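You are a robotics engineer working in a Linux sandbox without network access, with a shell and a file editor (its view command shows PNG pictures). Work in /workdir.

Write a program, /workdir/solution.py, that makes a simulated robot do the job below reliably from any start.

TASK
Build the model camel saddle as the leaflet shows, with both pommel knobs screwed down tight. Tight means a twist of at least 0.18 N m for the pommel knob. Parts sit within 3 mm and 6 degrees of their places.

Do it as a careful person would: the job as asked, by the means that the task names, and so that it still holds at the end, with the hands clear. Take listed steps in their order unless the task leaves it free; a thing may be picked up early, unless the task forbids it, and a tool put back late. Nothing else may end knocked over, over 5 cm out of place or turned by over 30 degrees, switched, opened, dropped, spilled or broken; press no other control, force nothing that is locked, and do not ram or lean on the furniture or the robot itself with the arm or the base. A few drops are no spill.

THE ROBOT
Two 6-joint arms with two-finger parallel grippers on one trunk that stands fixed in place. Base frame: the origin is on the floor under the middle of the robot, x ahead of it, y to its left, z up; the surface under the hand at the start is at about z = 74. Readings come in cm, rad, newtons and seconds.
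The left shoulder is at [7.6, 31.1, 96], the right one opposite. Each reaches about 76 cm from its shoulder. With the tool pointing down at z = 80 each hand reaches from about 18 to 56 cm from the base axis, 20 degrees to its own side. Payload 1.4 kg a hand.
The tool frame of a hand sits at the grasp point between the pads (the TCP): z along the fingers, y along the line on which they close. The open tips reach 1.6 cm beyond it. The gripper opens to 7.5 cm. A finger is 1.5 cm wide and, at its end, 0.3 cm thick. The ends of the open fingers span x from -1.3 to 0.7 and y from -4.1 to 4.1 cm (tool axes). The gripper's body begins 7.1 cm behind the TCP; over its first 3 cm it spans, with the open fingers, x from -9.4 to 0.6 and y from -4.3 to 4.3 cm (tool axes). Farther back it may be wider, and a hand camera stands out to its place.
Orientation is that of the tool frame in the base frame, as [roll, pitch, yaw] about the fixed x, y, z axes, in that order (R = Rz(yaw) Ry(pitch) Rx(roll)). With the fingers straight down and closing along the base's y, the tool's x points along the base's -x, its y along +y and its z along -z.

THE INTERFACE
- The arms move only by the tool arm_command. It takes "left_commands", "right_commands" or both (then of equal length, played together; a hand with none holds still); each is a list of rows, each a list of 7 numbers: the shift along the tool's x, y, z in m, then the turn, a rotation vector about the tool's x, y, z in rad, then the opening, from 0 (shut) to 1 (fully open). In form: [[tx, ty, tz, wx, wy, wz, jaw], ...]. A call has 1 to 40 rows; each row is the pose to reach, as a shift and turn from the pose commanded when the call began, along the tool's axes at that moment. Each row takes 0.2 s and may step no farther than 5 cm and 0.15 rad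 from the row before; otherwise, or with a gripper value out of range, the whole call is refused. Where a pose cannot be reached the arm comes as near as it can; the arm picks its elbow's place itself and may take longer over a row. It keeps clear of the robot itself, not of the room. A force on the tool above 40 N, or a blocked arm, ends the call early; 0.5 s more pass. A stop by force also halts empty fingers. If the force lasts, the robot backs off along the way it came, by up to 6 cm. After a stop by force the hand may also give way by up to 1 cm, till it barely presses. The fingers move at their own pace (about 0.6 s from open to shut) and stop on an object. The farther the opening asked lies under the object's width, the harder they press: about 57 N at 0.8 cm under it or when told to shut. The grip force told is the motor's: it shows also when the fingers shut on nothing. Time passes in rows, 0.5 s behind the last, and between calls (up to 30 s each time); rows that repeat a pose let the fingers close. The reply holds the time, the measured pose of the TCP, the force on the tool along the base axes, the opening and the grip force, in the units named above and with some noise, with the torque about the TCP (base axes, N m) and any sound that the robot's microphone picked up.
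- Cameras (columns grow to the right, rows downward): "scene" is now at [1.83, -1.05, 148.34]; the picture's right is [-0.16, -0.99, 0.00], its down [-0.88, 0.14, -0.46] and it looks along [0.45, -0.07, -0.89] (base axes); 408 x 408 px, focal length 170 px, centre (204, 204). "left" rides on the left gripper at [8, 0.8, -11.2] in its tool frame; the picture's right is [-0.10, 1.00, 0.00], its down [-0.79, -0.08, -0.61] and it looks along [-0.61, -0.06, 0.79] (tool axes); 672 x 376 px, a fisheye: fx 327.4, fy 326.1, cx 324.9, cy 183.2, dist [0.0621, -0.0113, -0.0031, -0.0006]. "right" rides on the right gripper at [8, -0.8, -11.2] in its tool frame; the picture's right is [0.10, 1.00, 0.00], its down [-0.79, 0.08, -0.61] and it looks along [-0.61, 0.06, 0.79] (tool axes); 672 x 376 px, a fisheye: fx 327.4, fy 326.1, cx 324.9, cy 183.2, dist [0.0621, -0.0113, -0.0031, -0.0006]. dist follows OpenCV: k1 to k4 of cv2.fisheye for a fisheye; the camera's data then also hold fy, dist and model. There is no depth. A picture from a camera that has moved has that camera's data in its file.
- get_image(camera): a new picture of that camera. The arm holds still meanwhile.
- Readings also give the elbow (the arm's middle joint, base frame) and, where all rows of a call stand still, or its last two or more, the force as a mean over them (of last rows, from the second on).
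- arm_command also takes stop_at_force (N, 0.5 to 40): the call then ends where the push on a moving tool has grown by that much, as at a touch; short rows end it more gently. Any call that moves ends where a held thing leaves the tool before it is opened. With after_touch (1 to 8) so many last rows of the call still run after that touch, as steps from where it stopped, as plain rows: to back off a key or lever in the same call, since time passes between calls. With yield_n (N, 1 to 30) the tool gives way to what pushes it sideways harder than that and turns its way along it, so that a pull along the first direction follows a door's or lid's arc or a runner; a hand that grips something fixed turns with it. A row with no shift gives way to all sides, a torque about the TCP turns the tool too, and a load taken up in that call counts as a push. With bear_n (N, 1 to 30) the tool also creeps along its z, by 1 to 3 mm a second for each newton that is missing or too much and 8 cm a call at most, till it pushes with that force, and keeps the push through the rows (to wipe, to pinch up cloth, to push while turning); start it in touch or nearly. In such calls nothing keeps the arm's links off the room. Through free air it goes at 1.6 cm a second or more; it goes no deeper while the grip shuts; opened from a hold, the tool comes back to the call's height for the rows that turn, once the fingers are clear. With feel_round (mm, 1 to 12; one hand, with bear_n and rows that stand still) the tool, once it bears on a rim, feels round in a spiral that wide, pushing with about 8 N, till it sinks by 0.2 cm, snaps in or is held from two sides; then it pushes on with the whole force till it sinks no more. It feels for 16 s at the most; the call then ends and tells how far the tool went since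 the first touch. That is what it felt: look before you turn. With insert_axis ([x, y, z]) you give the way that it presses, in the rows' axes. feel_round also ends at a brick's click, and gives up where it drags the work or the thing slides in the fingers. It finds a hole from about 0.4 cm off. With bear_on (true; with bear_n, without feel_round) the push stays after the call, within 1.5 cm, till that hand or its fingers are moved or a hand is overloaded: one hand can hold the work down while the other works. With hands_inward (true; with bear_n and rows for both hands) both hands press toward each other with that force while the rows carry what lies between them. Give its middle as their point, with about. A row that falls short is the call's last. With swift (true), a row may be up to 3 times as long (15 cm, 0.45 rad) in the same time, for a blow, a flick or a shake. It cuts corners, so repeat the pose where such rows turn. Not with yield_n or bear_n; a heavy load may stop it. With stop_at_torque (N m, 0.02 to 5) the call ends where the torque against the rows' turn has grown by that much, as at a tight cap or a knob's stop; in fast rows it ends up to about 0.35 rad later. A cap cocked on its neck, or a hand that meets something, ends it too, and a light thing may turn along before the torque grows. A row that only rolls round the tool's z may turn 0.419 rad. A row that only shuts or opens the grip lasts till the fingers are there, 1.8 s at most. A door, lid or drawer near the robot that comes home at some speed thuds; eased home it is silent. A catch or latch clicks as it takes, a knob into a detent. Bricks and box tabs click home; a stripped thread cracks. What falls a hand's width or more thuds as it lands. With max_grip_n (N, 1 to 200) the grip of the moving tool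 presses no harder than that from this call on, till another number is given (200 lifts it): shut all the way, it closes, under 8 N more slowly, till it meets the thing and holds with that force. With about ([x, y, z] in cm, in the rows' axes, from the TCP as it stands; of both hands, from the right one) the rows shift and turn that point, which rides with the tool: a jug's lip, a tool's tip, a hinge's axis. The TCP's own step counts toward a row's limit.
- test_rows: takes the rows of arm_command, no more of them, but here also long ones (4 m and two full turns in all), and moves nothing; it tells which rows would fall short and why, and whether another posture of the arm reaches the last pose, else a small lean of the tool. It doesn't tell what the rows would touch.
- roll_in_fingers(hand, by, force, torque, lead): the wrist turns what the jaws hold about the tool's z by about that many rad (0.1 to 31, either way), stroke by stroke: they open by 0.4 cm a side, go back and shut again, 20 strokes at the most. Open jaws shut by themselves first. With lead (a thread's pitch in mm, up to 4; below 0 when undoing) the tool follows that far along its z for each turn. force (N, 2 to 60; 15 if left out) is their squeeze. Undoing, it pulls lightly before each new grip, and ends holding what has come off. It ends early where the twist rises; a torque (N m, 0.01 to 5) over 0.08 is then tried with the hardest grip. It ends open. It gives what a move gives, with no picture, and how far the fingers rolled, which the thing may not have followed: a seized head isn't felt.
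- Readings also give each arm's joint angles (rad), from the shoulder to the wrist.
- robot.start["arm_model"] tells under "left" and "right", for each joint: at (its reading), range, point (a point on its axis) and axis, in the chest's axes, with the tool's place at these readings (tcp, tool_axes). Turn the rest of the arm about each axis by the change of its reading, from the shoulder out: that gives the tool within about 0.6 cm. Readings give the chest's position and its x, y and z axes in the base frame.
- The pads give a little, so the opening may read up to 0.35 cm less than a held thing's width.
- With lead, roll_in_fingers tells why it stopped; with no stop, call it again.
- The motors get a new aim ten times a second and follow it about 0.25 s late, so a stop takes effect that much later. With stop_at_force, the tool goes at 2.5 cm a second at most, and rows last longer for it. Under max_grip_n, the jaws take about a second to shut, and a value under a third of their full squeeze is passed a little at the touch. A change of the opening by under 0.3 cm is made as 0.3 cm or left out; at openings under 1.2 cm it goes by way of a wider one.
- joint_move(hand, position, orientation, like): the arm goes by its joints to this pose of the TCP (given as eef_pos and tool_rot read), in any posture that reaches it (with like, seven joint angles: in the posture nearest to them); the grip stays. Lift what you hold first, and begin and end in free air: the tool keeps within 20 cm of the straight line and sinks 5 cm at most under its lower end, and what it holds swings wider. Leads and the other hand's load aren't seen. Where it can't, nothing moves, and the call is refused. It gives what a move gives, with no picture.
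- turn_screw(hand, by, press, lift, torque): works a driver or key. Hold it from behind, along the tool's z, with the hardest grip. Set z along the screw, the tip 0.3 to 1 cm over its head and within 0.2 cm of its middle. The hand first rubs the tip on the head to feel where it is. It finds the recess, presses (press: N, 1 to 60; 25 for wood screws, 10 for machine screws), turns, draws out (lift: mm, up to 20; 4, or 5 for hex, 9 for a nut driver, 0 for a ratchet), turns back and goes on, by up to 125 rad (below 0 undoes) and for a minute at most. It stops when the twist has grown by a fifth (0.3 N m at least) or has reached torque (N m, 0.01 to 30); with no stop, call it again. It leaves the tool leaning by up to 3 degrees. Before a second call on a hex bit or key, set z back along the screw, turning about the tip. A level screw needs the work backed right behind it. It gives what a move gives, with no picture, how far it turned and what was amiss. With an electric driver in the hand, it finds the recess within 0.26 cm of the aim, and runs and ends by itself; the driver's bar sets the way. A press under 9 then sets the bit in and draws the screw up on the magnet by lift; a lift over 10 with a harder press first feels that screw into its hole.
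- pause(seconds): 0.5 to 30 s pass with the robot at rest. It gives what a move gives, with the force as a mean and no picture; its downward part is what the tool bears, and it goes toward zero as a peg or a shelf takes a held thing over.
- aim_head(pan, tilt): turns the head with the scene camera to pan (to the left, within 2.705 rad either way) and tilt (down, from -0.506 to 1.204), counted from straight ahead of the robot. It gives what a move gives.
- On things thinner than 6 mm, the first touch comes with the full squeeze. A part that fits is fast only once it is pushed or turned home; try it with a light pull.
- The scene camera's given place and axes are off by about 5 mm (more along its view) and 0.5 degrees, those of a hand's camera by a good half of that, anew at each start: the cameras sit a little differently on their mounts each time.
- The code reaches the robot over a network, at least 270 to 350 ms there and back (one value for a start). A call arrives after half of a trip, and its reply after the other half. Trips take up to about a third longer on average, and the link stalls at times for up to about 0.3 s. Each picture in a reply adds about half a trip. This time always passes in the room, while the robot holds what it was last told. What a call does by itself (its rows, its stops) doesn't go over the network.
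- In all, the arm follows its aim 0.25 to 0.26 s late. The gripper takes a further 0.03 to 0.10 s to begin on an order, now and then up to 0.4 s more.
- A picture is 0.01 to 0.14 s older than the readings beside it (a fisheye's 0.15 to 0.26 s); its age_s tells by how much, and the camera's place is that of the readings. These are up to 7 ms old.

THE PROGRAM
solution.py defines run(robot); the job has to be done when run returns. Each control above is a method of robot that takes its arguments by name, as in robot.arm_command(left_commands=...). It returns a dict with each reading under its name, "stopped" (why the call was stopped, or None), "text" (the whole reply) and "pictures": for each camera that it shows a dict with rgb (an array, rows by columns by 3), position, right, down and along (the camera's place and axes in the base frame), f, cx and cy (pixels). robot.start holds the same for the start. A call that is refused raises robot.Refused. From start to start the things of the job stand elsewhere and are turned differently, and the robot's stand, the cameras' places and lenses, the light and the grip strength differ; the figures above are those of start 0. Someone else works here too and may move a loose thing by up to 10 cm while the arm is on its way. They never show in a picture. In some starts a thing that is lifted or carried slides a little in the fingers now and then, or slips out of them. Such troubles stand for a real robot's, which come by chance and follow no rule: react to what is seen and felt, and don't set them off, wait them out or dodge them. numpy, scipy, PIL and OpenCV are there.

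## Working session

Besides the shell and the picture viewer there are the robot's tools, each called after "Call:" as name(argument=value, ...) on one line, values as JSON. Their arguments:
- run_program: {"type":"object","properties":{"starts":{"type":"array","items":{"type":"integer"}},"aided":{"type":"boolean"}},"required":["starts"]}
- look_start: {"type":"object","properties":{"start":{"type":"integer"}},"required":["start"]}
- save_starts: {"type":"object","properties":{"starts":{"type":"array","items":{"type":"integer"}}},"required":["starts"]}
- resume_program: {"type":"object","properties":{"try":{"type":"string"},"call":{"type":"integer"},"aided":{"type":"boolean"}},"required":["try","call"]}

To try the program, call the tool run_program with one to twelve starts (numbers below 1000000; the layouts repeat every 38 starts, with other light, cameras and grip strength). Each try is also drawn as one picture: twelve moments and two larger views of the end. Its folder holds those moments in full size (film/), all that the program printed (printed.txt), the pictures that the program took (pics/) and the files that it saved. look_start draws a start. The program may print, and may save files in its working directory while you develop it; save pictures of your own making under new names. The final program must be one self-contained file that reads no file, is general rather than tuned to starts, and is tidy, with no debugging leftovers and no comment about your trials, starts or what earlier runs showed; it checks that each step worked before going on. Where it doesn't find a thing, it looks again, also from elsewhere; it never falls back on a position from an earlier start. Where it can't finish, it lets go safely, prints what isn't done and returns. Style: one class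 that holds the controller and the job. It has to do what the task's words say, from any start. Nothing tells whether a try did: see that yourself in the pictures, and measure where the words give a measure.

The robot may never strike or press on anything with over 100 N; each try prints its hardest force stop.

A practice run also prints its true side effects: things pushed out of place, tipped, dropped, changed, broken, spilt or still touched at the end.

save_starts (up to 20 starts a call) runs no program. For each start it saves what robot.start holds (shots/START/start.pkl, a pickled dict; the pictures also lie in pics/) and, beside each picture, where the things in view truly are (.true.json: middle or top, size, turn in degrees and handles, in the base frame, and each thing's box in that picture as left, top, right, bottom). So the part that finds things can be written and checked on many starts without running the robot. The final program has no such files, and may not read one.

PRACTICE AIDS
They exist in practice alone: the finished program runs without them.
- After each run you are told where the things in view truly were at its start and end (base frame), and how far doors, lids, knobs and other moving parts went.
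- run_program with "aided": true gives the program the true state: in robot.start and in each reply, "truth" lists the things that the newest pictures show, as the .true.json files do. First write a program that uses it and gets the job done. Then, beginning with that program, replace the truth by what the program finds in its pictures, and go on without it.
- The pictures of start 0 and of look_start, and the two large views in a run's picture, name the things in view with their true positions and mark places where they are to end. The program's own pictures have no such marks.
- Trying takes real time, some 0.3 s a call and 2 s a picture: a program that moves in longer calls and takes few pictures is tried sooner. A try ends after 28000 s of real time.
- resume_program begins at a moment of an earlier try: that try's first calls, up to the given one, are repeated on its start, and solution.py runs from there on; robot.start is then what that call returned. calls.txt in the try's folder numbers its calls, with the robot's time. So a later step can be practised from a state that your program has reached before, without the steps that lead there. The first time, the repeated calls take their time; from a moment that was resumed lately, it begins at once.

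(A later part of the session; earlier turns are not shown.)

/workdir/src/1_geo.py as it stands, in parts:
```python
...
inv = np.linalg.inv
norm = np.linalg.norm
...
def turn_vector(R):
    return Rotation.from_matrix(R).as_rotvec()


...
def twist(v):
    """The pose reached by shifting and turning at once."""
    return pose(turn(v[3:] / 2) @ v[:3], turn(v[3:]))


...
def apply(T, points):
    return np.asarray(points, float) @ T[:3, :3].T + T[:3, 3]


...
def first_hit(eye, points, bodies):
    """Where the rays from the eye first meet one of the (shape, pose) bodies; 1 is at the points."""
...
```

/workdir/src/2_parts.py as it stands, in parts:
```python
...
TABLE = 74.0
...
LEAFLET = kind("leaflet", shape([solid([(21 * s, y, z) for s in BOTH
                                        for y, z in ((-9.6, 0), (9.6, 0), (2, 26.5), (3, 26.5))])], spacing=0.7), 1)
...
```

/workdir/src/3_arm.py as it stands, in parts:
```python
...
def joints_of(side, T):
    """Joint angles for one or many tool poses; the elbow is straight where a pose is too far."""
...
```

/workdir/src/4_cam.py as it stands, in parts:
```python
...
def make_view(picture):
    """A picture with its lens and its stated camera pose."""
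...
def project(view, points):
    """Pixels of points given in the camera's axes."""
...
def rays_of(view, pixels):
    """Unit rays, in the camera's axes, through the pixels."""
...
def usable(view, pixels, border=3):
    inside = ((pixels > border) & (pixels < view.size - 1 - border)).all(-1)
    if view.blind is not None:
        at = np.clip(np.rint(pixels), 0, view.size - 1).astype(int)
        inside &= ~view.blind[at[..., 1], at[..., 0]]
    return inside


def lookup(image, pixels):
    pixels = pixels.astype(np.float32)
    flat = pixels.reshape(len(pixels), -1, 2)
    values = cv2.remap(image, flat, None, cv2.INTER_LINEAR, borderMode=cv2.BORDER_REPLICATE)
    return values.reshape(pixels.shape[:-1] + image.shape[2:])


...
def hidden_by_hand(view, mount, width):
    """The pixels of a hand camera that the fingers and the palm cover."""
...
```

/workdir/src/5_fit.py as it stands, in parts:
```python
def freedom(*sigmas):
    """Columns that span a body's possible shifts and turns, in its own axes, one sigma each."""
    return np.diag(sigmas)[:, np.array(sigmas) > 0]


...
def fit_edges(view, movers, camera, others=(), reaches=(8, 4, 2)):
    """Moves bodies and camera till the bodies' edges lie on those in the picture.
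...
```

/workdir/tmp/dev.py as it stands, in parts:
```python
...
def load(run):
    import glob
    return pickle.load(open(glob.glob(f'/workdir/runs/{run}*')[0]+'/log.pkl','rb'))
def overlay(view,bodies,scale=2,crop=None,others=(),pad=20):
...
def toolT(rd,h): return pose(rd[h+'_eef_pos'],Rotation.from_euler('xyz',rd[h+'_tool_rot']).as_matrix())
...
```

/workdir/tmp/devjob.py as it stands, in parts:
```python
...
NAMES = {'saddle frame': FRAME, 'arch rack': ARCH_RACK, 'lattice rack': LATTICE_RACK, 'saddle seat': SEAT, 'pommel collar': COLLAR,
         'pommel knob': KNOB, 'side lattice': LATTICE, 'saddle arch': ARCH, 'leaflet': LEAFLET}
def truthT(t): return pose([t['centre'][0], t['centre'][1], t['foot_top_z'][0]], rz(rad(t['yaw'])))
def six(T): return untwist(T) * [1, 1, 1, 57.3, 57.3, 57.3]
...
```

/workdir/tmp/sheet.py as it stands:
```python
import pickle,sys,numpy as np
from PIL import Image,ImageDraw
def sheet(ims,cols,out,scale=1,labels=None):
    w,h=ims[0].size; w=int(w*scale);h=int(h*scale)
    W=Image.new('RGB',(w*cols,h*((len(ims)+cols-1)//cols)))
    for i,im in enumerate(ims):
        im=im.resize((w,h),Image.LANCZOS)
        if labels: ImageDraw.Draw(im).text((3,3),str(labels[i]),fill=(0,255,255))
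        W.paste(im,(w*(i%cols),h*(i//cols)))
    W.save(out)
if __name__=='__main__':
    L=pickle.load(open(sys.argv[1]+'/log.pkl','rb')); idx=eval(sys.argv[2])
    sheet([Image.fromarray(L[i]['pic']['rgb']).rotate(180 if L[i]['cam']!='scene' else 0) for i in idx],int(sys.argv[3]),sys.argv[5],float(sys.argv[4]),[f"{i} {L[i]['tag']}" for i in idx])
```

```bash
cd /workdir && cat >> tmp/dev.py <<'E'
exec(open('/workdir/tmp/devjob.py').read())
KIND={k.name:k for k in NAMES.values()}
def pics(folder):
    """picture log entries with views (stated camera pose)"""
    L=pickle.load(open(folder+'/log.pkl','rb'));P=[e for e in L if e['what']=='pic']
    files=[f for f in sorted(glob.glob(folder+'/pics/*.png'),key=lambda f:int(f.split('/')[-1].split('_')[0])) if not f.split('/')[-1].startswith('000')]
    assert len(files)>=len(P),(len(files),len(P))
    for e,f in zip(P,files[len(files)-len(P):]): e['file']=f;assert e['cam'] in f
    return L,P
def viewof(f):
    return make_view({**json.load(open(f[:-3]+'json')),'rgb':np.array(Image.open(f).convert('RGB'))})
def alltruth(P):
    out=[]
    for e in P:
        for t in e['truth'] or []:
            if t['name'] in NAMES and not any(o['name']==t['name'] and norm(np.subtract(o['centre'],t['centre']))<1 for o in out): out.append(t)
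    return out
E
cat > tmp/cams.py <<'E'
exec(open('tmp/dev.py').read())
out=[];rng=np.random.default_rng(0)
for d in sorted(glob.glob('runs/008_start*'),key=lambda d:int(d.split('start')[1])):
    L,P=pics(d);tr=alltruth(P);B=[(NAMES[t['name']].form,truthT(t)) for t in tr if t['name']!='leaflet']
    for ai,h in enumerate(('left','right')):
        E=[e for e in P if e['cam']==h][2:]
        for e in E:
            A=e['arms'][ai];v=viewof(e['file']);read=v.T@inv(A['stated_mount']);q=joints_of(A['side'],read)
            v.blind=hidden_by_hand(v,A['mount'],A['width'])
            last=[m for m in L if m['what']=='match' and m['n']==e['n']]
            inits=[m['cam'] for m in last[-1:]]+[read@A['mount']];best=None;S=freedom(1.5,1.5,1.5,.06,.06,.06)
            for k in range(30):
                v.T=inits[k] if k<len(inits) else (best.camera if k%2 else inits[1])@twist(rng.normal(size=6)*[.5,.5,.5,.025,.025,.025])
                f=fit_edges(v,[(F,T,0*S) for F,T in B],S,reaches=(16,8,4,2))
                if best is None or f.share>best.share: best=f
                if best.share>.7: break
            true=best.camera@inv(A['mount']);dq=np.degrees(joints_of(A['side'],true)-q)
            print(d[8:],h[0],f'{best.share:.2f}',np.round(q,1),np.round(dq,1),np.round(true[:3,3]-read[:3,3],1),np.round(np.degrees(turn_vector(true[:3,:3]@read[:3,:3].T)),1))
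            out.append(dict(run=d,side=A['side'],file=e['file'],read=read,true=true,cam=best.camera,share=best.share,mount=A['mount'],width=A['width']))
pickle.dump(out,open('tmp/cams008.pkl','wb'))
E
time python3 tmp/cams.py | sed 's/  */ /g' | awk 'NR<=8 || (NR>=25 && NR<=40) || (NR>=65&&NR<=68) || $3<0.62'
```

```text
_start1 l 0.68 [ 0.3 -0.2 1.8 1.2 0. -0. ] [ 0.5 -0.7 0.3 0.1 -0.1 -0.4] [-0.3 0.2 0.1] [ 0.2 -0.2 0.1]
_start1 l 0.75 [-0.4 -0.1 1.7 1.1 0. 0. ] [-0.2 -0.5 0.5 -0.2 0.7 0.1] [-0.1 0.1 -0. ] [ 0.5 -0.3 0.2]
_start1 l 0.74 [-0.8 -0. 1.7 1.1 -0. 0. ] [-0.6 -0.3 0.8 -0.6 1.3 0.4] [-0.1 0.1 -0.2] [ 0.7 -0.7 0.3]
_start1 l 0.70 [-0.3 0.1 1.6 0.7 -0. 0. ] [-0.2 -0.6 0.9 -0.5 0.4 -0.3] [-0.2 0.1 -0.1] [ 0.4 -0.3 -0.1]
_start1 r 0.74 [-0.3 -0.2 1.8 1.1 -0. -0. ] [ 3. -0. 1. 0.7 -2.7 0.1] [-0.5 0.7 -0.5] [-2.1 2.2 2. ]
_start1 r 0.72 [ 0.3 -0.1 1.7 1.1 0. 0. ] [ 1.9 0.6 0.3 0.9 -2.8 1.1] [-0.4 -0.1 -0.5] [-3.5 0.7 1.7]
_start1 r 0.82 [ 0.7 -0. 1.6 1.1 0.1 0.1] [ 0.5 0.8 -0. 1.2 -2.1 2.4] [ 0. -0.6 -0.5] [-3.4 -0.5 1.8]
_start1 r 0.72 [0.2 0.1 1.6 0.7 0.1 0.1] [ 1.8 0.5 0. 1.3 -2.9 1.8] [-0.5 0.2 -0.7] [-3.7 0.9 1.2]
_start4 l 0.83 [ 0.3 -0.2 1.8 1.1 0. 0. ] [ 1.8 -1.2 0.2 -0.4 -2.8 -0. ] [-0. 0. 0.5] [-2.1 -2. 0.7]
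_start4 l 0.85 [-0.4 -0.1 1.7 1.1 -0. 0. ] [ 0.4 -1.7 1.2 -0.9 -1.8 0.9] [-0.3 -0.3 0.3] [-2.4 -0.7 0.6]
_start4 l 0.83 [-0.9 -0. 1.7 1.1 0. 0.1] [-0.2 -1.2 1.2 -1.1 -1.3 1.3] [-0.5 -0.3 0.1] [-2. 0.5 0.5]
_start4 l 0.78 [-0.4 0.1 1.6 0.8 0.1 0.1] [ 0.6 -1.4 1.1 -0.9 -2.1 0.3] [-0.3 -0.1 0.5] [-2.2 -0.5 -0.5]
_start4 r 0.80 [-0.3 -0.2 1.8 1.1 0. 0. ] [-1.2 -1.1 2. -2.1 1.3 -0.3] [ 0. -0.2 -0.4] [ 1. -1.5 -1. ]
_start4 r 0.79 [ 0.4 -0.1 1.7 1.1 -0. 0. ] [ 0.3 -1.3 2.2 -2.1 -0.2 -1.5] [-0.1 0.2 -0.3] [ 0.8 -1. -1.2]
_start4 r 0.81 [ 0.8 -0. 1.6 1.1 -0. 0. ] [ 0.7 -0.9 2.1 -2.1 -0.8 -1.7] [-0.2 0.2 -0.4] [ 0.7 -0.7 -1.2]
_start4 r 0.79 [ 0.3 0.1 1.6 0.7 -0. 0. ] [ 0.3 -0.9 0.8 -0.5 -0.4 -1.3] [-0.2 0.1 0.3] [ 0.7 -0.5 -1. ]
_start5 l 0.82 [ 0.2 -0.2 1.8 1.1 -0. 0. ] [-0.9 0.4 -0.7 1.8 2.1 -0.3] [-0.5 0.1 0. ] [ 1.6 2. -0.4]
_start5 l 0.80 [-0.3 -0.1 1.7 1.1 0. -0. ] [-0.9 0.7 -0.7 1.4 2.9 -0.6] [-0.1 0.5 -0.1] [ 3.2 0.3 -0.3]
_start5 l 0.80 [-0.8 -0. 1.6 1.1 0. -0. ] [-0.8 0.9 -0.4 1.2 3.4 -1.1] [ 0.3 0.6 -0.3] [ 3.8 -1.3 -0.4]
_start5 l 0.81 [-0.3 0.1 1.6 0.8 0. -0. ] [-0.9 0.9 -1.1 1.8 2.7 -1.1] [-0.1 0.3 -0.3] [3.1 0.8 0. ]
_start5 r 0.74 [-0.3 -0.2 1.8 1.1 -0. -0. ] [-0.6 1.8 -0.5 0.5 3.6 2.7] [ 0.3 0.5 -0.6] [2.7 1.2 3.3]
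_start5 r 0.79 [ 0.4 -0.2 1.8 1.1 -0. -0. ] [-1.2 1.6 -0.2 0.7 3.2 3.6] [-0. 0. -0.7] [0.5 2.5 3.4]
_start5 r 0.80 [ 0.8 -0.1 1.7 1.1 -0.1 -0. ] [-1.2 1.5 0.2 0.7 2.6 3.8] [-0. -0.2 -0.9] [-1.2 2.4 3.3]
_start5 r 0.78 [ 0.3 0. 1.7 0.7 -0. -0. ] [-0.9 1.8 -1. 1.3 3.2 3.5] [ 0.1 0.1 -0.8] [-0.5 2.1 3.9]
_start9 l 0.82 [ 0.3 -0.2 1.8 1.1 0. 0. ] [-0.8 1.6 -1.1 2.2 -0.2 -1.5] [-0.2 -0.4 -0.3] [-0.3 2.6 -2.3]
_start9 l 0.80 [-0.3 -0.2 1.8 1.1 -0. -0. ] [ 0.3 1.9 -1.1 1.9 -0.2 -2.7] [-0.1 0.3 -0.4] [ 1.7 2.2 -2.2]
_start9 l 0.80 [-0.8 -0.1 1.7 1.1 -0. -0. ] [ 1.5 1.6 -0.6 1.8 -0.5 -3.9] [ 0.4 0.9 -0.7] [ 2.8 1.2 -2.3]
_start9 l 0.77 [-0.3 0. 1.7 0.7 -0. -0. ] [ 0.4 3. -3.3 3.6 -0.6 -3.2] [ 0.2 0.3 -0.6] [ 2.3 2.7 -2.4]
real	0m48.625s
user	0m48.608s
sys	0m0.081s
```

```bash
cd /workdir && cat > tmp/t.py <<'E'
exec(open('tmp/dev.py').read())
C=pickle.load(open('tmp/cams008.pkl','rb'))
for i in range(0,len(C),4):
    X=np.array([six(inv(c['read'])@c['true']) for c in C[i:i+4]])
    print(C[i]['run'][8:],C[i]['side'],np.round(X.mean(0),1),np.round(X.std(0),2),np.round(X[3]-X[1],1))
L=load('005');D=pickle.load(open('tmp/ba005b.pkl','rb'));M=pickle.load(open('tmp/mounts006.pkl','rb'))
print(type(D),len(D),type(D[0]) if not isinstance(D,dict) else list(D)[:5])
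E
python3 tmp/t.py | sed 's/  */ /g'; tail -5 tmp/ba.py | cut -c1-300
```

```text
_start1 1 [ 0.2 0.1 -0. -0.5 -0.2 0.1] [0.02 0.1 0.13 0.34 0.08 0.16] [ 0.1 -0.1 -0. 0.3 -0. 0.4]
_start1 -1 [ 0.7 0.1 0.3 1.7 1.9 -2.9] [0.08 0.39 0.02 0.14 0.22 0.08] [ 0.1 0.3 -0. -0.4 0.2 -0.2]
_start2 1 [ 0.3 -0.1 -0.1 -0.1 0.4 -1.4] [0.13 0.04 0.12 0.29 0.11 0.12] [ 0.2 -0. -0.1 0.2 0.1 0.3]
_start2 -1 [ 0.3 0.2 1. -0.5 2.5 3.1] [0.28 0.35 0.08 0.25 0.2 0.17] [ 0.3 0.2 -0.1 0.1 -0.1 -0.3]
_start3 1 [ 0.1 -0.2 -0.1 2.4 -0.4 1. ] [0.15 0.09 0.15 0.36 0.26 0.43] [-0.2 0.1 -0. 0.1 0.3 0.7]
_start3 -1 [ 0.4 -0.2 0. -2.6 0.8 0.1] [0.11 0.24 0.08 0.34 0.29 0.34] [-0. -0.3 0.1 -0. 0.3 -0.7]
_start4 1 [-0. -0.3 -0.4 1.8 -1.3 -1.2] [0.11 0.23 0.15 0.25 0.19 0.27] [-0.2 0.2 -0.1 0.2 0.3 0.4]
_start4 -1 [ 0.1 0.1 0.2 0. -1. 1.2] [0.07 0.19 0.3 0.5 0.21 0.16] [-0.2 -0. -0.6 0.1 0.5 -0.2]
_start5 1 [ 0.4 0.4 0. -2.3 1.6 1.6] [0.04 0.17 0.15 0.48 0.16 0.29] [ 0.1 -0.2 0.1 0.5 0.2 0.3]
_start5 -1 [ 0.4 0.1 0.7 -2.7 2.1 -2.6] [0.19 0.26 0.05 0.48 0.24 0.28] [ 0.2 -0. 0.1 0. 0.1 -0.4]
_start6 1 [-0.2 -0.2 -0.5 -2.4 -2.5 -0.1] [0.17 0.36 0.2 0.5 0.23 0.21] [-0.1 -0.1 -0.3 0.6 0.3 0.2]
_start6 -1 [ 0.4 -0.3 0.1 1.4 1. -1.1] [0.04 0.19 0.07 0.29 0.08 0.18] [ 0.1 0.2 -0.2 -0.2 0. -0.2]
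_start7 1 [ 0.1 -0.3 -0.5 0.1 -2.1 -0.5] [0.07 0.4 0.26 0.38 0.15 0.09] [ 0. 0. -0.4 0.1 0.1 0. ]
_start7 -1 [-0.4 0.4 1.5 -0.9 0.8 2. ] [0.12 0.09 0.09 0.22 0.11 0.11] [ 0. -0. 0.2 -0.2 0.2 -0.3]
_start8 1 [-0.2 -0.1 -0.4 -2.4 -1.9 0.8] [0.06 0.28 0.18 0.2 0.14 0.27] [-0.1 -0.3 -0.2 0.3 0.1 0.2]
_start8 -1 [-0.1 0.3 -0.4 -0.5 -1.2 -0.1] [0.06 0.08 0.08 0.19 0.19 0.23] [-0.2 -0.2 -0.1 -0.2 0.2 -0.4]
_start9 1 [0.4 0.3 0.4 0.3 2.9 2.5] [0.13 0.44 0.16 0.23 0.27 0.18] [-0. 0. 0.2 0.4 0.6 0.4]
_start9 -1 [ 0.7 -0.5 0.5 0.8 3.1 1.8] [0.22 0.44 0.19 0.34 0.16 0.18] [ 0.2 0.3 0.3 -0.5 0.3 -0. ]
_start10 1 [ 0.2 0.1 -0.2 -0.3 0.8 0.2] [0.05 0.11 0.05 0.07 0.06 0.19] [ 0.1 -0.2 0. 0.1 -0. 0.4]
_start10 -1 [ 0.3 -0. 1.1 1.3 3.1 2.8] [0.22 0.4 0.11 0.2 0.18 0.11] [ 0.1 0.6 -0.1 0.1 0.4 0.1]
_start11 1 [ 0.3 0.3 0.2 -0.4 2.3 1.9] [0.09 0.29 0.14 0.45 0.13 0.29] [ 0.1 -0.2 0.3 0.4 0. 0.6]
_start11 -1 [ 0.2 0.3 0.1 -1.3 -1.7 2.5] [0.06 0.27 0.17 0.36 0.21 0.1 ] [ 0.1 0. -0.3 0.2 -0.1 -0.2]
_start13 1 [-0.1 -0.3 -0.4 1.7 -2.3 -2. ] [0.04 0.26 0.11 0.18 0.18 0.1 ] [-0.1 0. -0. 0.1 0.1 0.2]
_start13 -1 [ 0.2 0. 0.5 -0.7 2. 2.1] [0.17 0.18 0.07 0.19 0.08 0.21] [ 0.1 0.1 0.1 0.1 0.2 -0.3]
<class 'tuple'> 3 <class 'dict'>
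        for ni,(k,n) in enumerate(names): KINDS[k][1][n]+=x[nv-1-len(names)+ni]
    print('shares',np.array(sh),'bias',x[-1])
    for k,(f,p) in KINDS.items():
        if k not in fixed: print(k,{n:round(float(v),2) for n,v in p.items()})
    return {k:f(p) for k,(f,p) in KINDS.items()}
```

```bash
cd /workdir && cat > tmp/t.py <<'E'
exec(open('tmp/dev.py').read())
L=load('005');D=pickle.load(open('tmp/ba005b.pkl','rb'));M=pickle.load(open('tmp/mounts006.pkl','rb'))
print([type(x) for x in D],list(D[0])[:5])
C=D[0]
rows=[(L[i],C[i]) for i in C]+[(e,e['cam_true']) for e in load('006') if 'cam_true' in e]
for h in('left','right'):
  for e,c in rows:
    if e['cam']!=h: continue
    read=toolT(e['rd'],h);print(h[0],np.round(joints_of(1 if h=='left' else -1,read),1),np.round(six(inv(read)@c@inv(M[h])),1))
E
python3 tmp/t.py | sed 's/  */ /g' | head -50
```

```text
[<class 'dict'>, <class 'dict'>, <class 'dict'>] ['saddle frame', 'arch rack', 'lattice rack', 'saddle seat', 'pommel collar']Traceback (most recent call last):
  File "/workdir/tmp/t.py", line 5, in <module>
    rows=[(L[i],C[i]) for i in C]+[(e,e['cam_true']) for e in load('006') if 'cam_true' in e]
           ~^^^
TypeError: list indices must be integers or slices, not str
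```

```bash
cd /workdir && sed -i 's/^C=D\[0\]/C=[x for x in D if isinstance(list(x)[0],int)][0]/' tmp/t.py && python3 tmp/t.py | sed 's/  */ /g' | head -50
```

```text
[<class 'dict'>, <class 'dict'>, <class 'dict'>] ['saddle frame', 'arch rack', 'lattice rack', 'saddle seat', 'pommel collar']
l [ 0.1 0.5 1.9 1. -0. -0.1] [-0.1 0.2 0.1 0.8 -4. 2. ]
l [ 0.1 0. 2.5 0.3 -0. -0.1] [-0.2 0.1 -0.6 0.5 -3.7 2.4]
l [-0.7 -0.3 2.3 1.1 0. 0.1] [-0.2 -1. -0.2 0.5 -3.2 2. ]
l [-0.7 0.9 1. 1.3 0. 0. ] [-0.4 -0.8 0.2 0. -3.4 2.2]
l [-0.6 0.5 1.6 0.8 -0.1 -0.6] [-0.8 -0.4 -0.1 -1.8 -2.3 2.8]
l [-0.7 0.8 1.4 1.1 -0. 0. ] [-0.3 -0.6 0.2 0.2 -3.1 2. ]
l [-0.7 0.9 1.2 1.3 0.1 -0.3] [-0.8 -0.5 0.4 -0.5 -3. 1.4]
l [-0.2 0. 1.9 0.8 0.1 0.2] [-0.1 -0.3 -0.8 1.1 -3.2 2.3]
l [-0.3 -0.3 2.3 0.4 0.1 0.2] [-0.3 -0.2 -1. 1. -3.2 2. ]
l [ 0.1 0.2 1.7 1. -0.3 -1. ] [-0.2 0.1 -0.6 -2.5 -2.3 3.5]
l [ 0.3 0.4 1.6 1.2 -0.6 -1.5] [-0.1 0.2 -0.6 -3.2 -0.9 4.2]
l [ 0. 0.2 1.7 1. -0.2 -0.5] [-0.1 0.1 -0.7 -1.4 -3.1 2.9]
l [-0.4 0.3 1.6 1.1 0.3 1.1] [ 0.6 -0.2 -0.7 2.9 -1.3 1.1]
l [-0.1 0.3 1.7 0.8 0. 0.1] [-0.1 -0.1 -0.5 0.9 -3.4 2.3]
l [-0.1 0.4 1.7 0.8 0. 0.1] [-0.1 -0.1 -0.4 1.2 -3.3 2.4]
r [ 0.2 0.2 2.2 0.2 -0.1 -0.2] [-0. -0. -0.4 -1. -1.8 -0.9]
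r [ 0.2 0.4 1.7 0.7 -0.2 -0.6] [ 0.1 -0.1 -0.3 -1.6 -1.1 -0.6]
r [0. 0.4 1.8 0.6 0.2 0.6] [-0.1 0.1 -0.3 0.4 -2. -1.6]
r [ 0.1 0.7 1.2 1.2 -0. -0.1] [ 0. -0. -0.1 -1.1 -1.9 -1. ]
r [0.1 0.6 1.4 1.1 0.1 1.3] [-0.1 -0.1 -0. 1.3 -1.6 -1.5]
r [ 0.2 0.6 1.3 1.2 -0.1 -1.6] [ 0. -0.1 -0.2 -1.9 0.6 -0.7]
r [-0.3 0.6 1.8 1. 0.1 -0.4] [-0.2 -0. 0.2 -1.9 -2.1 -1.5]
r [-0.2 0.1 2.4 0.4 -0.2 -0.5] [-0. -0.1 -0.2 -1.9 -1.3 -0.6]
r [-0.3 0.1 2.4 0.5 0.2 1. ] [ 0.1 0. -0.6 1.1 -1.4 -1.4]
r [ 0.1 0.7 1.7 1.1 -0.2 0.6] [ 0.7 -0.2 -1.1 0.9 -0.3 0.2]
r [ 0.4 0.5 1.9 0.7 -0.1 -0.4] [ 0. 0. -0.1 -1.3 -1.6 -0.9]
r [ 0.5 0.1 2.5 0. -0.3 -0.4] [ 0.1 0.2 -0.4 -1.4 -1.5 -0.8]
r [0.8 0.8 1.2 1.1 0. 0.1] [-0.1 0.2 -0. -0.3 -1.9 -1.1]
r [ 0.9 0.4 1.8 0.6 -0.2 -0.5] [ 0.1 0.2 -0.2 -1.3 -1.2 -0.8]
r [ 0.3 0.7 1.3 1.1 -0. 1.3] [-0.2 0. -0. 1.2 -1.6 -1.2]
r [ 0.2 0.7 1.3 1.1 -0. 1.3] [-0.3 -0.1 -0.1 1.3 -1.7 -1.4]
```

```bash
cd /workdir && cat > tmp/t.py <<'E'
exec(open('tmp/dev.py').read())
ims=[];lab=[]
for s in (1,3,4,5,7,9,10,13):
    L,P=pics(f'runs/008_start{s}');im=Image.open(P[0]['file']).crop((40,100,368,300));ims.append(im);lab.append(s)
sheet(ims,2,'tmp/a.png',2.4,lab)
E
python3 tmp/t.py
```

```text
(no output)
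```

View /workdir/tmp/a.png

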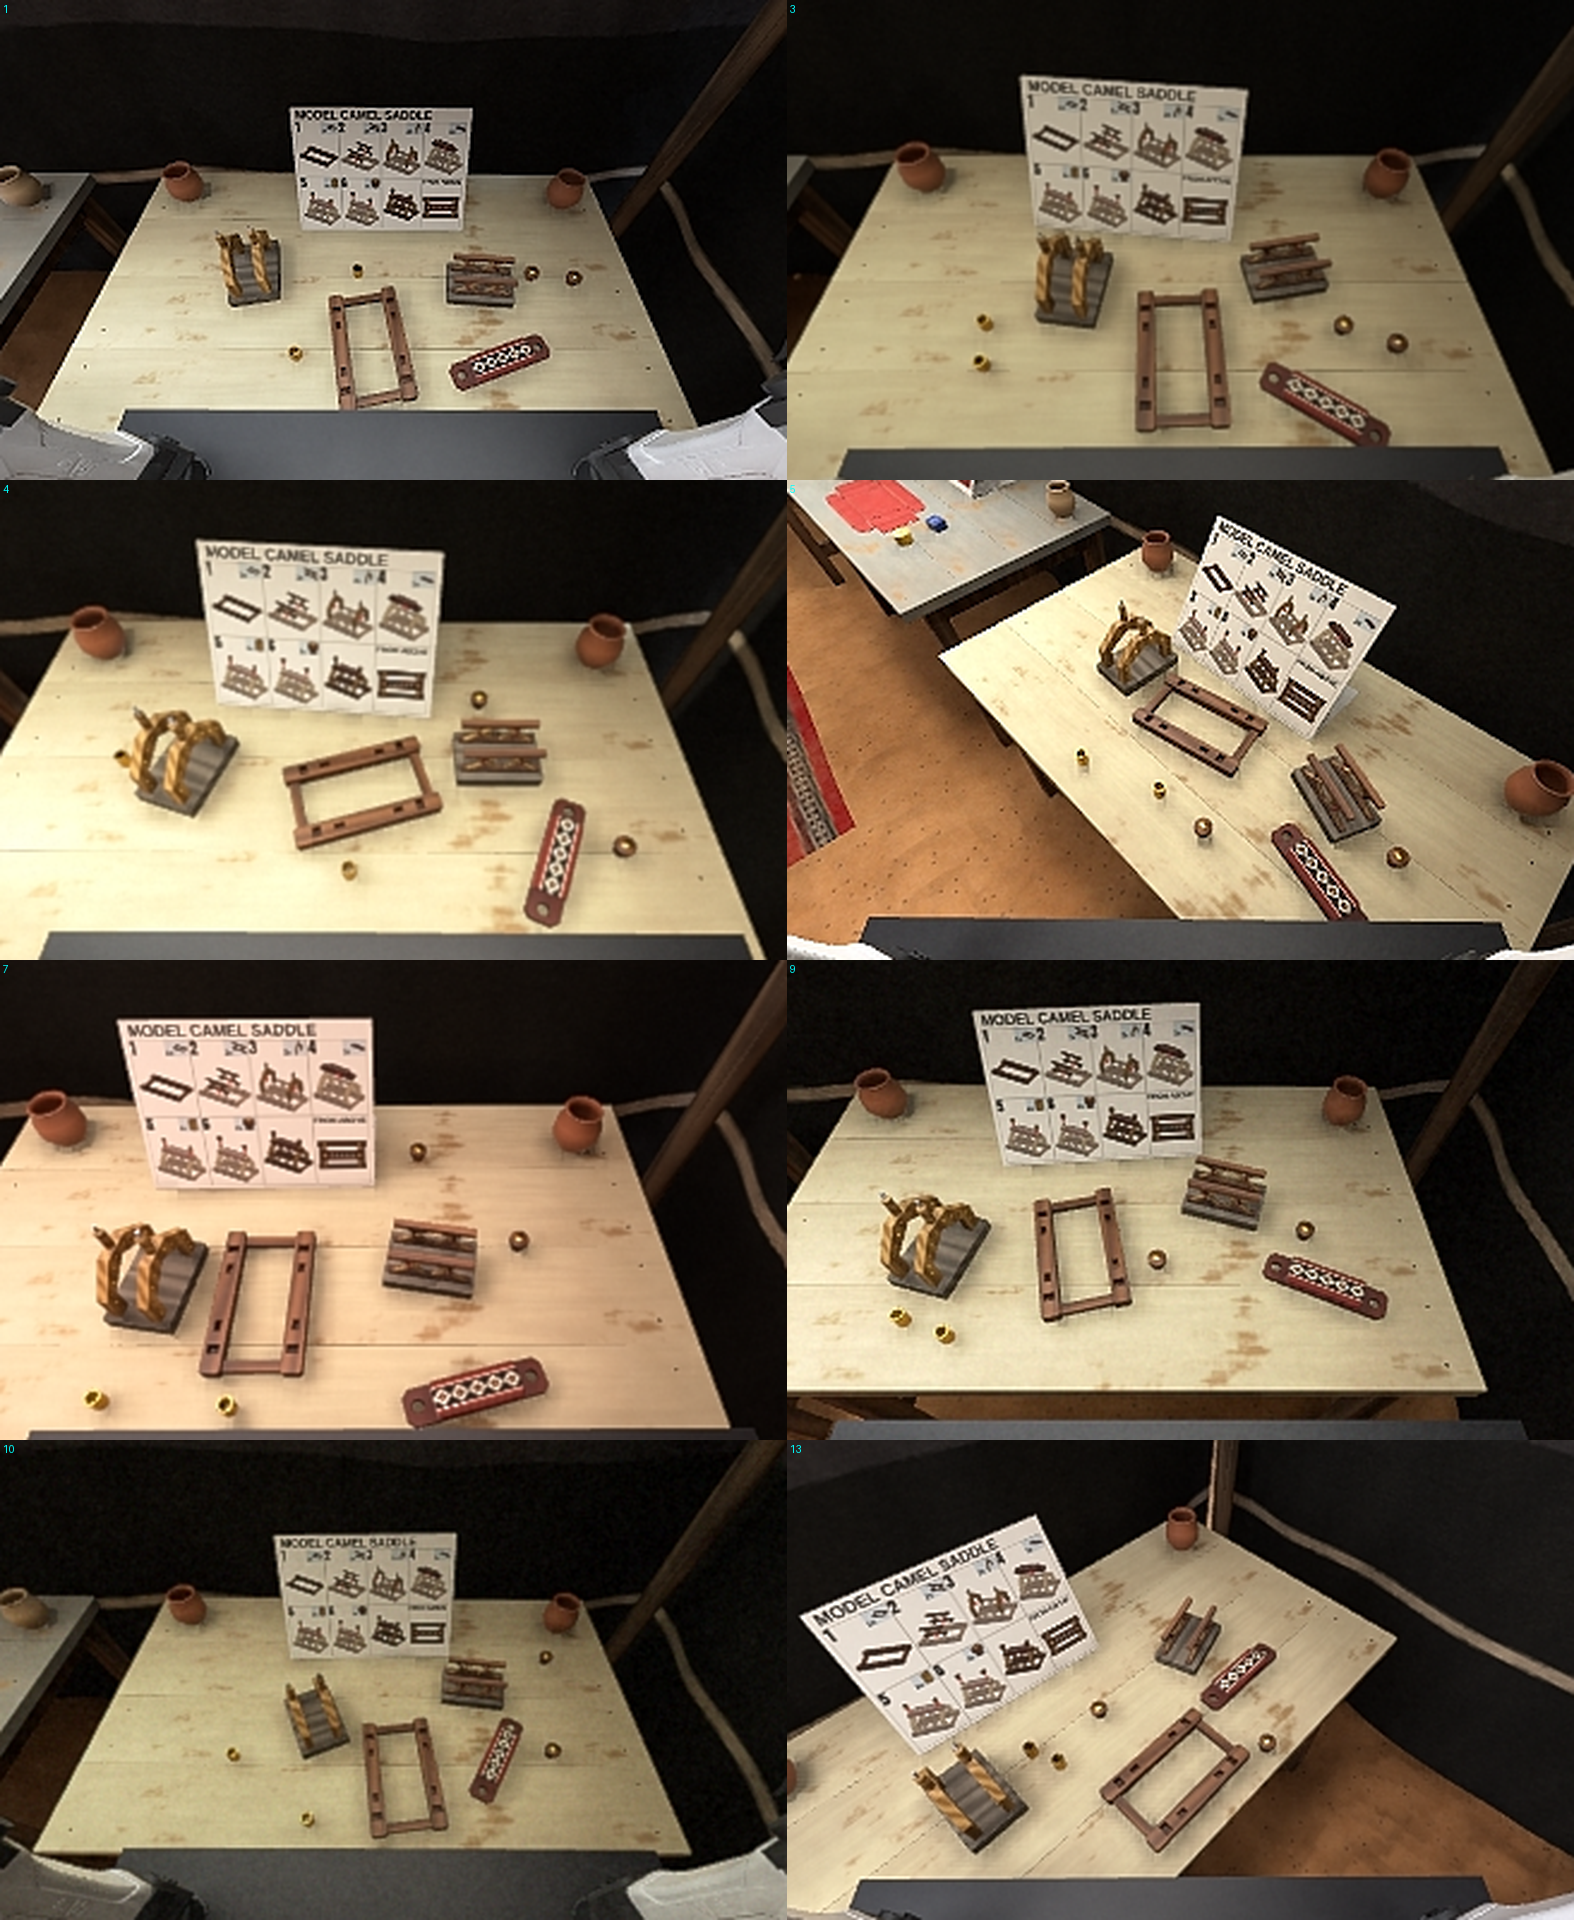

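```bash
cd /workdir && cat > tmp/col.py <<'E'
exec(open('tmp/dev.py').read())
def table_colour(view):
    g=np.stack(np.meshgrid(np.arange(24,66,1.),np.arange(-40,41,1.),[TABLE]),-1).reshape(-1,3)
    px=project(view,apply(inv(view.T),g));c=lookup(view.colours,px[usable(view,px)])
    b=c.sum(1);return np.median(c[b>np.percentile(b,55)],0)
C={c['file']:c for c in pickle.load(open('tmp/cams008.pkl','rb'))};S={};lf=[]
for d in sorted(glob.glob('runs/008_start*')):
    L,P=pics(d);tr=alltruth(P);B=[(NAMES[t['name']].form,truthT(t)) for t in tr]
    for e in P:
        v=viewof(e['file'])
        if e['cam']=='scene':
            F=freedom(.5,.5,1,.01,.01,.01);f=fit_edges(v,[(a,b,0*F) for a,b in B if a is not LEAFLET.form],F);print(d[8:],f'{f.share:.2f}',six(inv(v.T)@f.camera),end=' ');v.T=f.camera
            lf+=[(v,truthT(t)) for t in tr if t['name']=='leaflet']
        elif e['file'] in C:
            c=C[e['file']];v.T=c['cam'];v.blind=hidden_by_hand(v,c['mount'],c['width'])
        else: continue
        tc=table_colour(v)
        if e['cam']=='scene': print(tc)
        px=np.stack(np.meshgrid(np.arange(2,v.size[0],1 if e['cam']=='scene' else 4),np.arange(2,v.size[1],1 if e['cam']=='scene' else 4)),-1).reshape(-1,2).astype(float);px=px[usable(v,px)]
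        r=rays_of(v,px)@v.T[:3,:3].T;k=r[:,2]<-.2;px,r=px[k],r[k];X=v.T[:3,3]+r*((TABLE-v.T[2,3])/r[:,2:]);k=(X[:,0]>22)&(X[:,0]<110)&(abs(X[:,1])<60);px,X=px[k],X[k]
        H=np.array([first_hit(v.T[:3,3],X,[b]) for b in B]);who=np.where(H.min(0)<1.01,H.argmin(0),-1);c=np.log((lookup(v.colours,px)+12)/(tc+12))
        for i,t in enumerate(tr): S.setdefault((t['name'],e['cam']=='scene'),[]).append(c[who==i])
        if len(lf) and 'start5' not in d and 'start13' not in d: S.setdefault(('table',e['cam']=='scene'),[]).append(c[(who<0)&(X[:,0]<58)&(X[:,0]>26)&(abs(X[:,1])<50)])
S={k:np.vstack(v) for k,v in S.items()};pickle.dump((S,lf),open('tmp/col.pkl','wb'))
names=sorted({k[0] for k in S});ims=[]
for n in names:
    im=np.zeros((300,600,3),np.uint8)
    for sc in(0,1):
        c=S[n,sc];c=c[np.random.permutation(len(c))[:5000]];l=c.mean(1);a=c[:,0]-c[:,1];b=c[:,1]-c[:,2]
        for x,y,z in zip(a,b,l):
            for px in((int(80+x*150),int(220-y*120)),(int(380+(x+y)*100),int(50-z*100))):
                if 0<=px[0]<600 and 0<=px[1]<300: im[px[1],px[0],sc]=255
    cv2.line(im,(80,0),(80,300),(0,0,255));cv2.line(im,(0,220),(300,220),(0,0,255));cv2.line(im,(230,215),(230,225),(0,0,255));cv2.line(im,(75,100),(85,100),(0,0,255));cv2.line(im,(380,0),(380,300),(0,0,255));cv2.line(im,(300,50),(600,50),(0,0,255));cv2.line(im,(375,150),(385,150),(0,0,255))
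    ims.append(Image.fromarray(im))
sheet(ims,3,'tmp/a.png',.9,names)
E
python3 tmp/col.py
```

```text
_start1 0.85 [ 0.1  -0.03 -0.71  0.03  0.24 -0.32] [195.33 182.15 152.16]
_start10 0.83 [ 0.13  0.12 -0.56 -0.21  0.4  -0.34] [187.22 170.88 126.  ]
_start11 0.86 [ 0.01  0.27  0.19 -0.4  -0.25  0.07] [229.34 218.65 168.44]
_start13 0.87 [ 0.37  0.02  0.25 -0.15  0.68 -0.04] [219.36 198.95 161.4 ]
_start2 0.83 [ 0.03 -0.05 -0.18  0.02  0.08  0.37] [195.42 175.17 137.62]
_start3 0.81 [ 0.24 -0.01  0.68  0.06  0.52 -0.03] [175.06 158.62 121.78]Traceback (most recent call last):
  File "/workdir/tmp/col.py", line 21, in <module>
    H=np.array([first_hit(v.T[:3,3],X,[b]) for b in B]);who=np.where(H.min(0)<1.01,H.argmin(0),-1);c=np.log((lookup(v.colours,px)+12)/(tc+12))
                                                                                                             ~~~~~~^^^^^^^^^^^^^^
  File "/workdir/src/4_cam.py", line 53, in lookup
    values = cv2.remap(image, flat, None, cv2.INTER_LINEAR, borderMode=cv2.BORDER_REPLICATE)
cv2.error: OpenCV(4.12.0) /io/opencv/modules/imgproc/src/imgwarp.cpp:1713: error: (-215:Assertion failed) dst.cols < SHRT_MAX && dst.rows < SHRT_MAX && src.cols < SHRT_MAX && src.rows < SHRT_MAX in function 'remap'
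```

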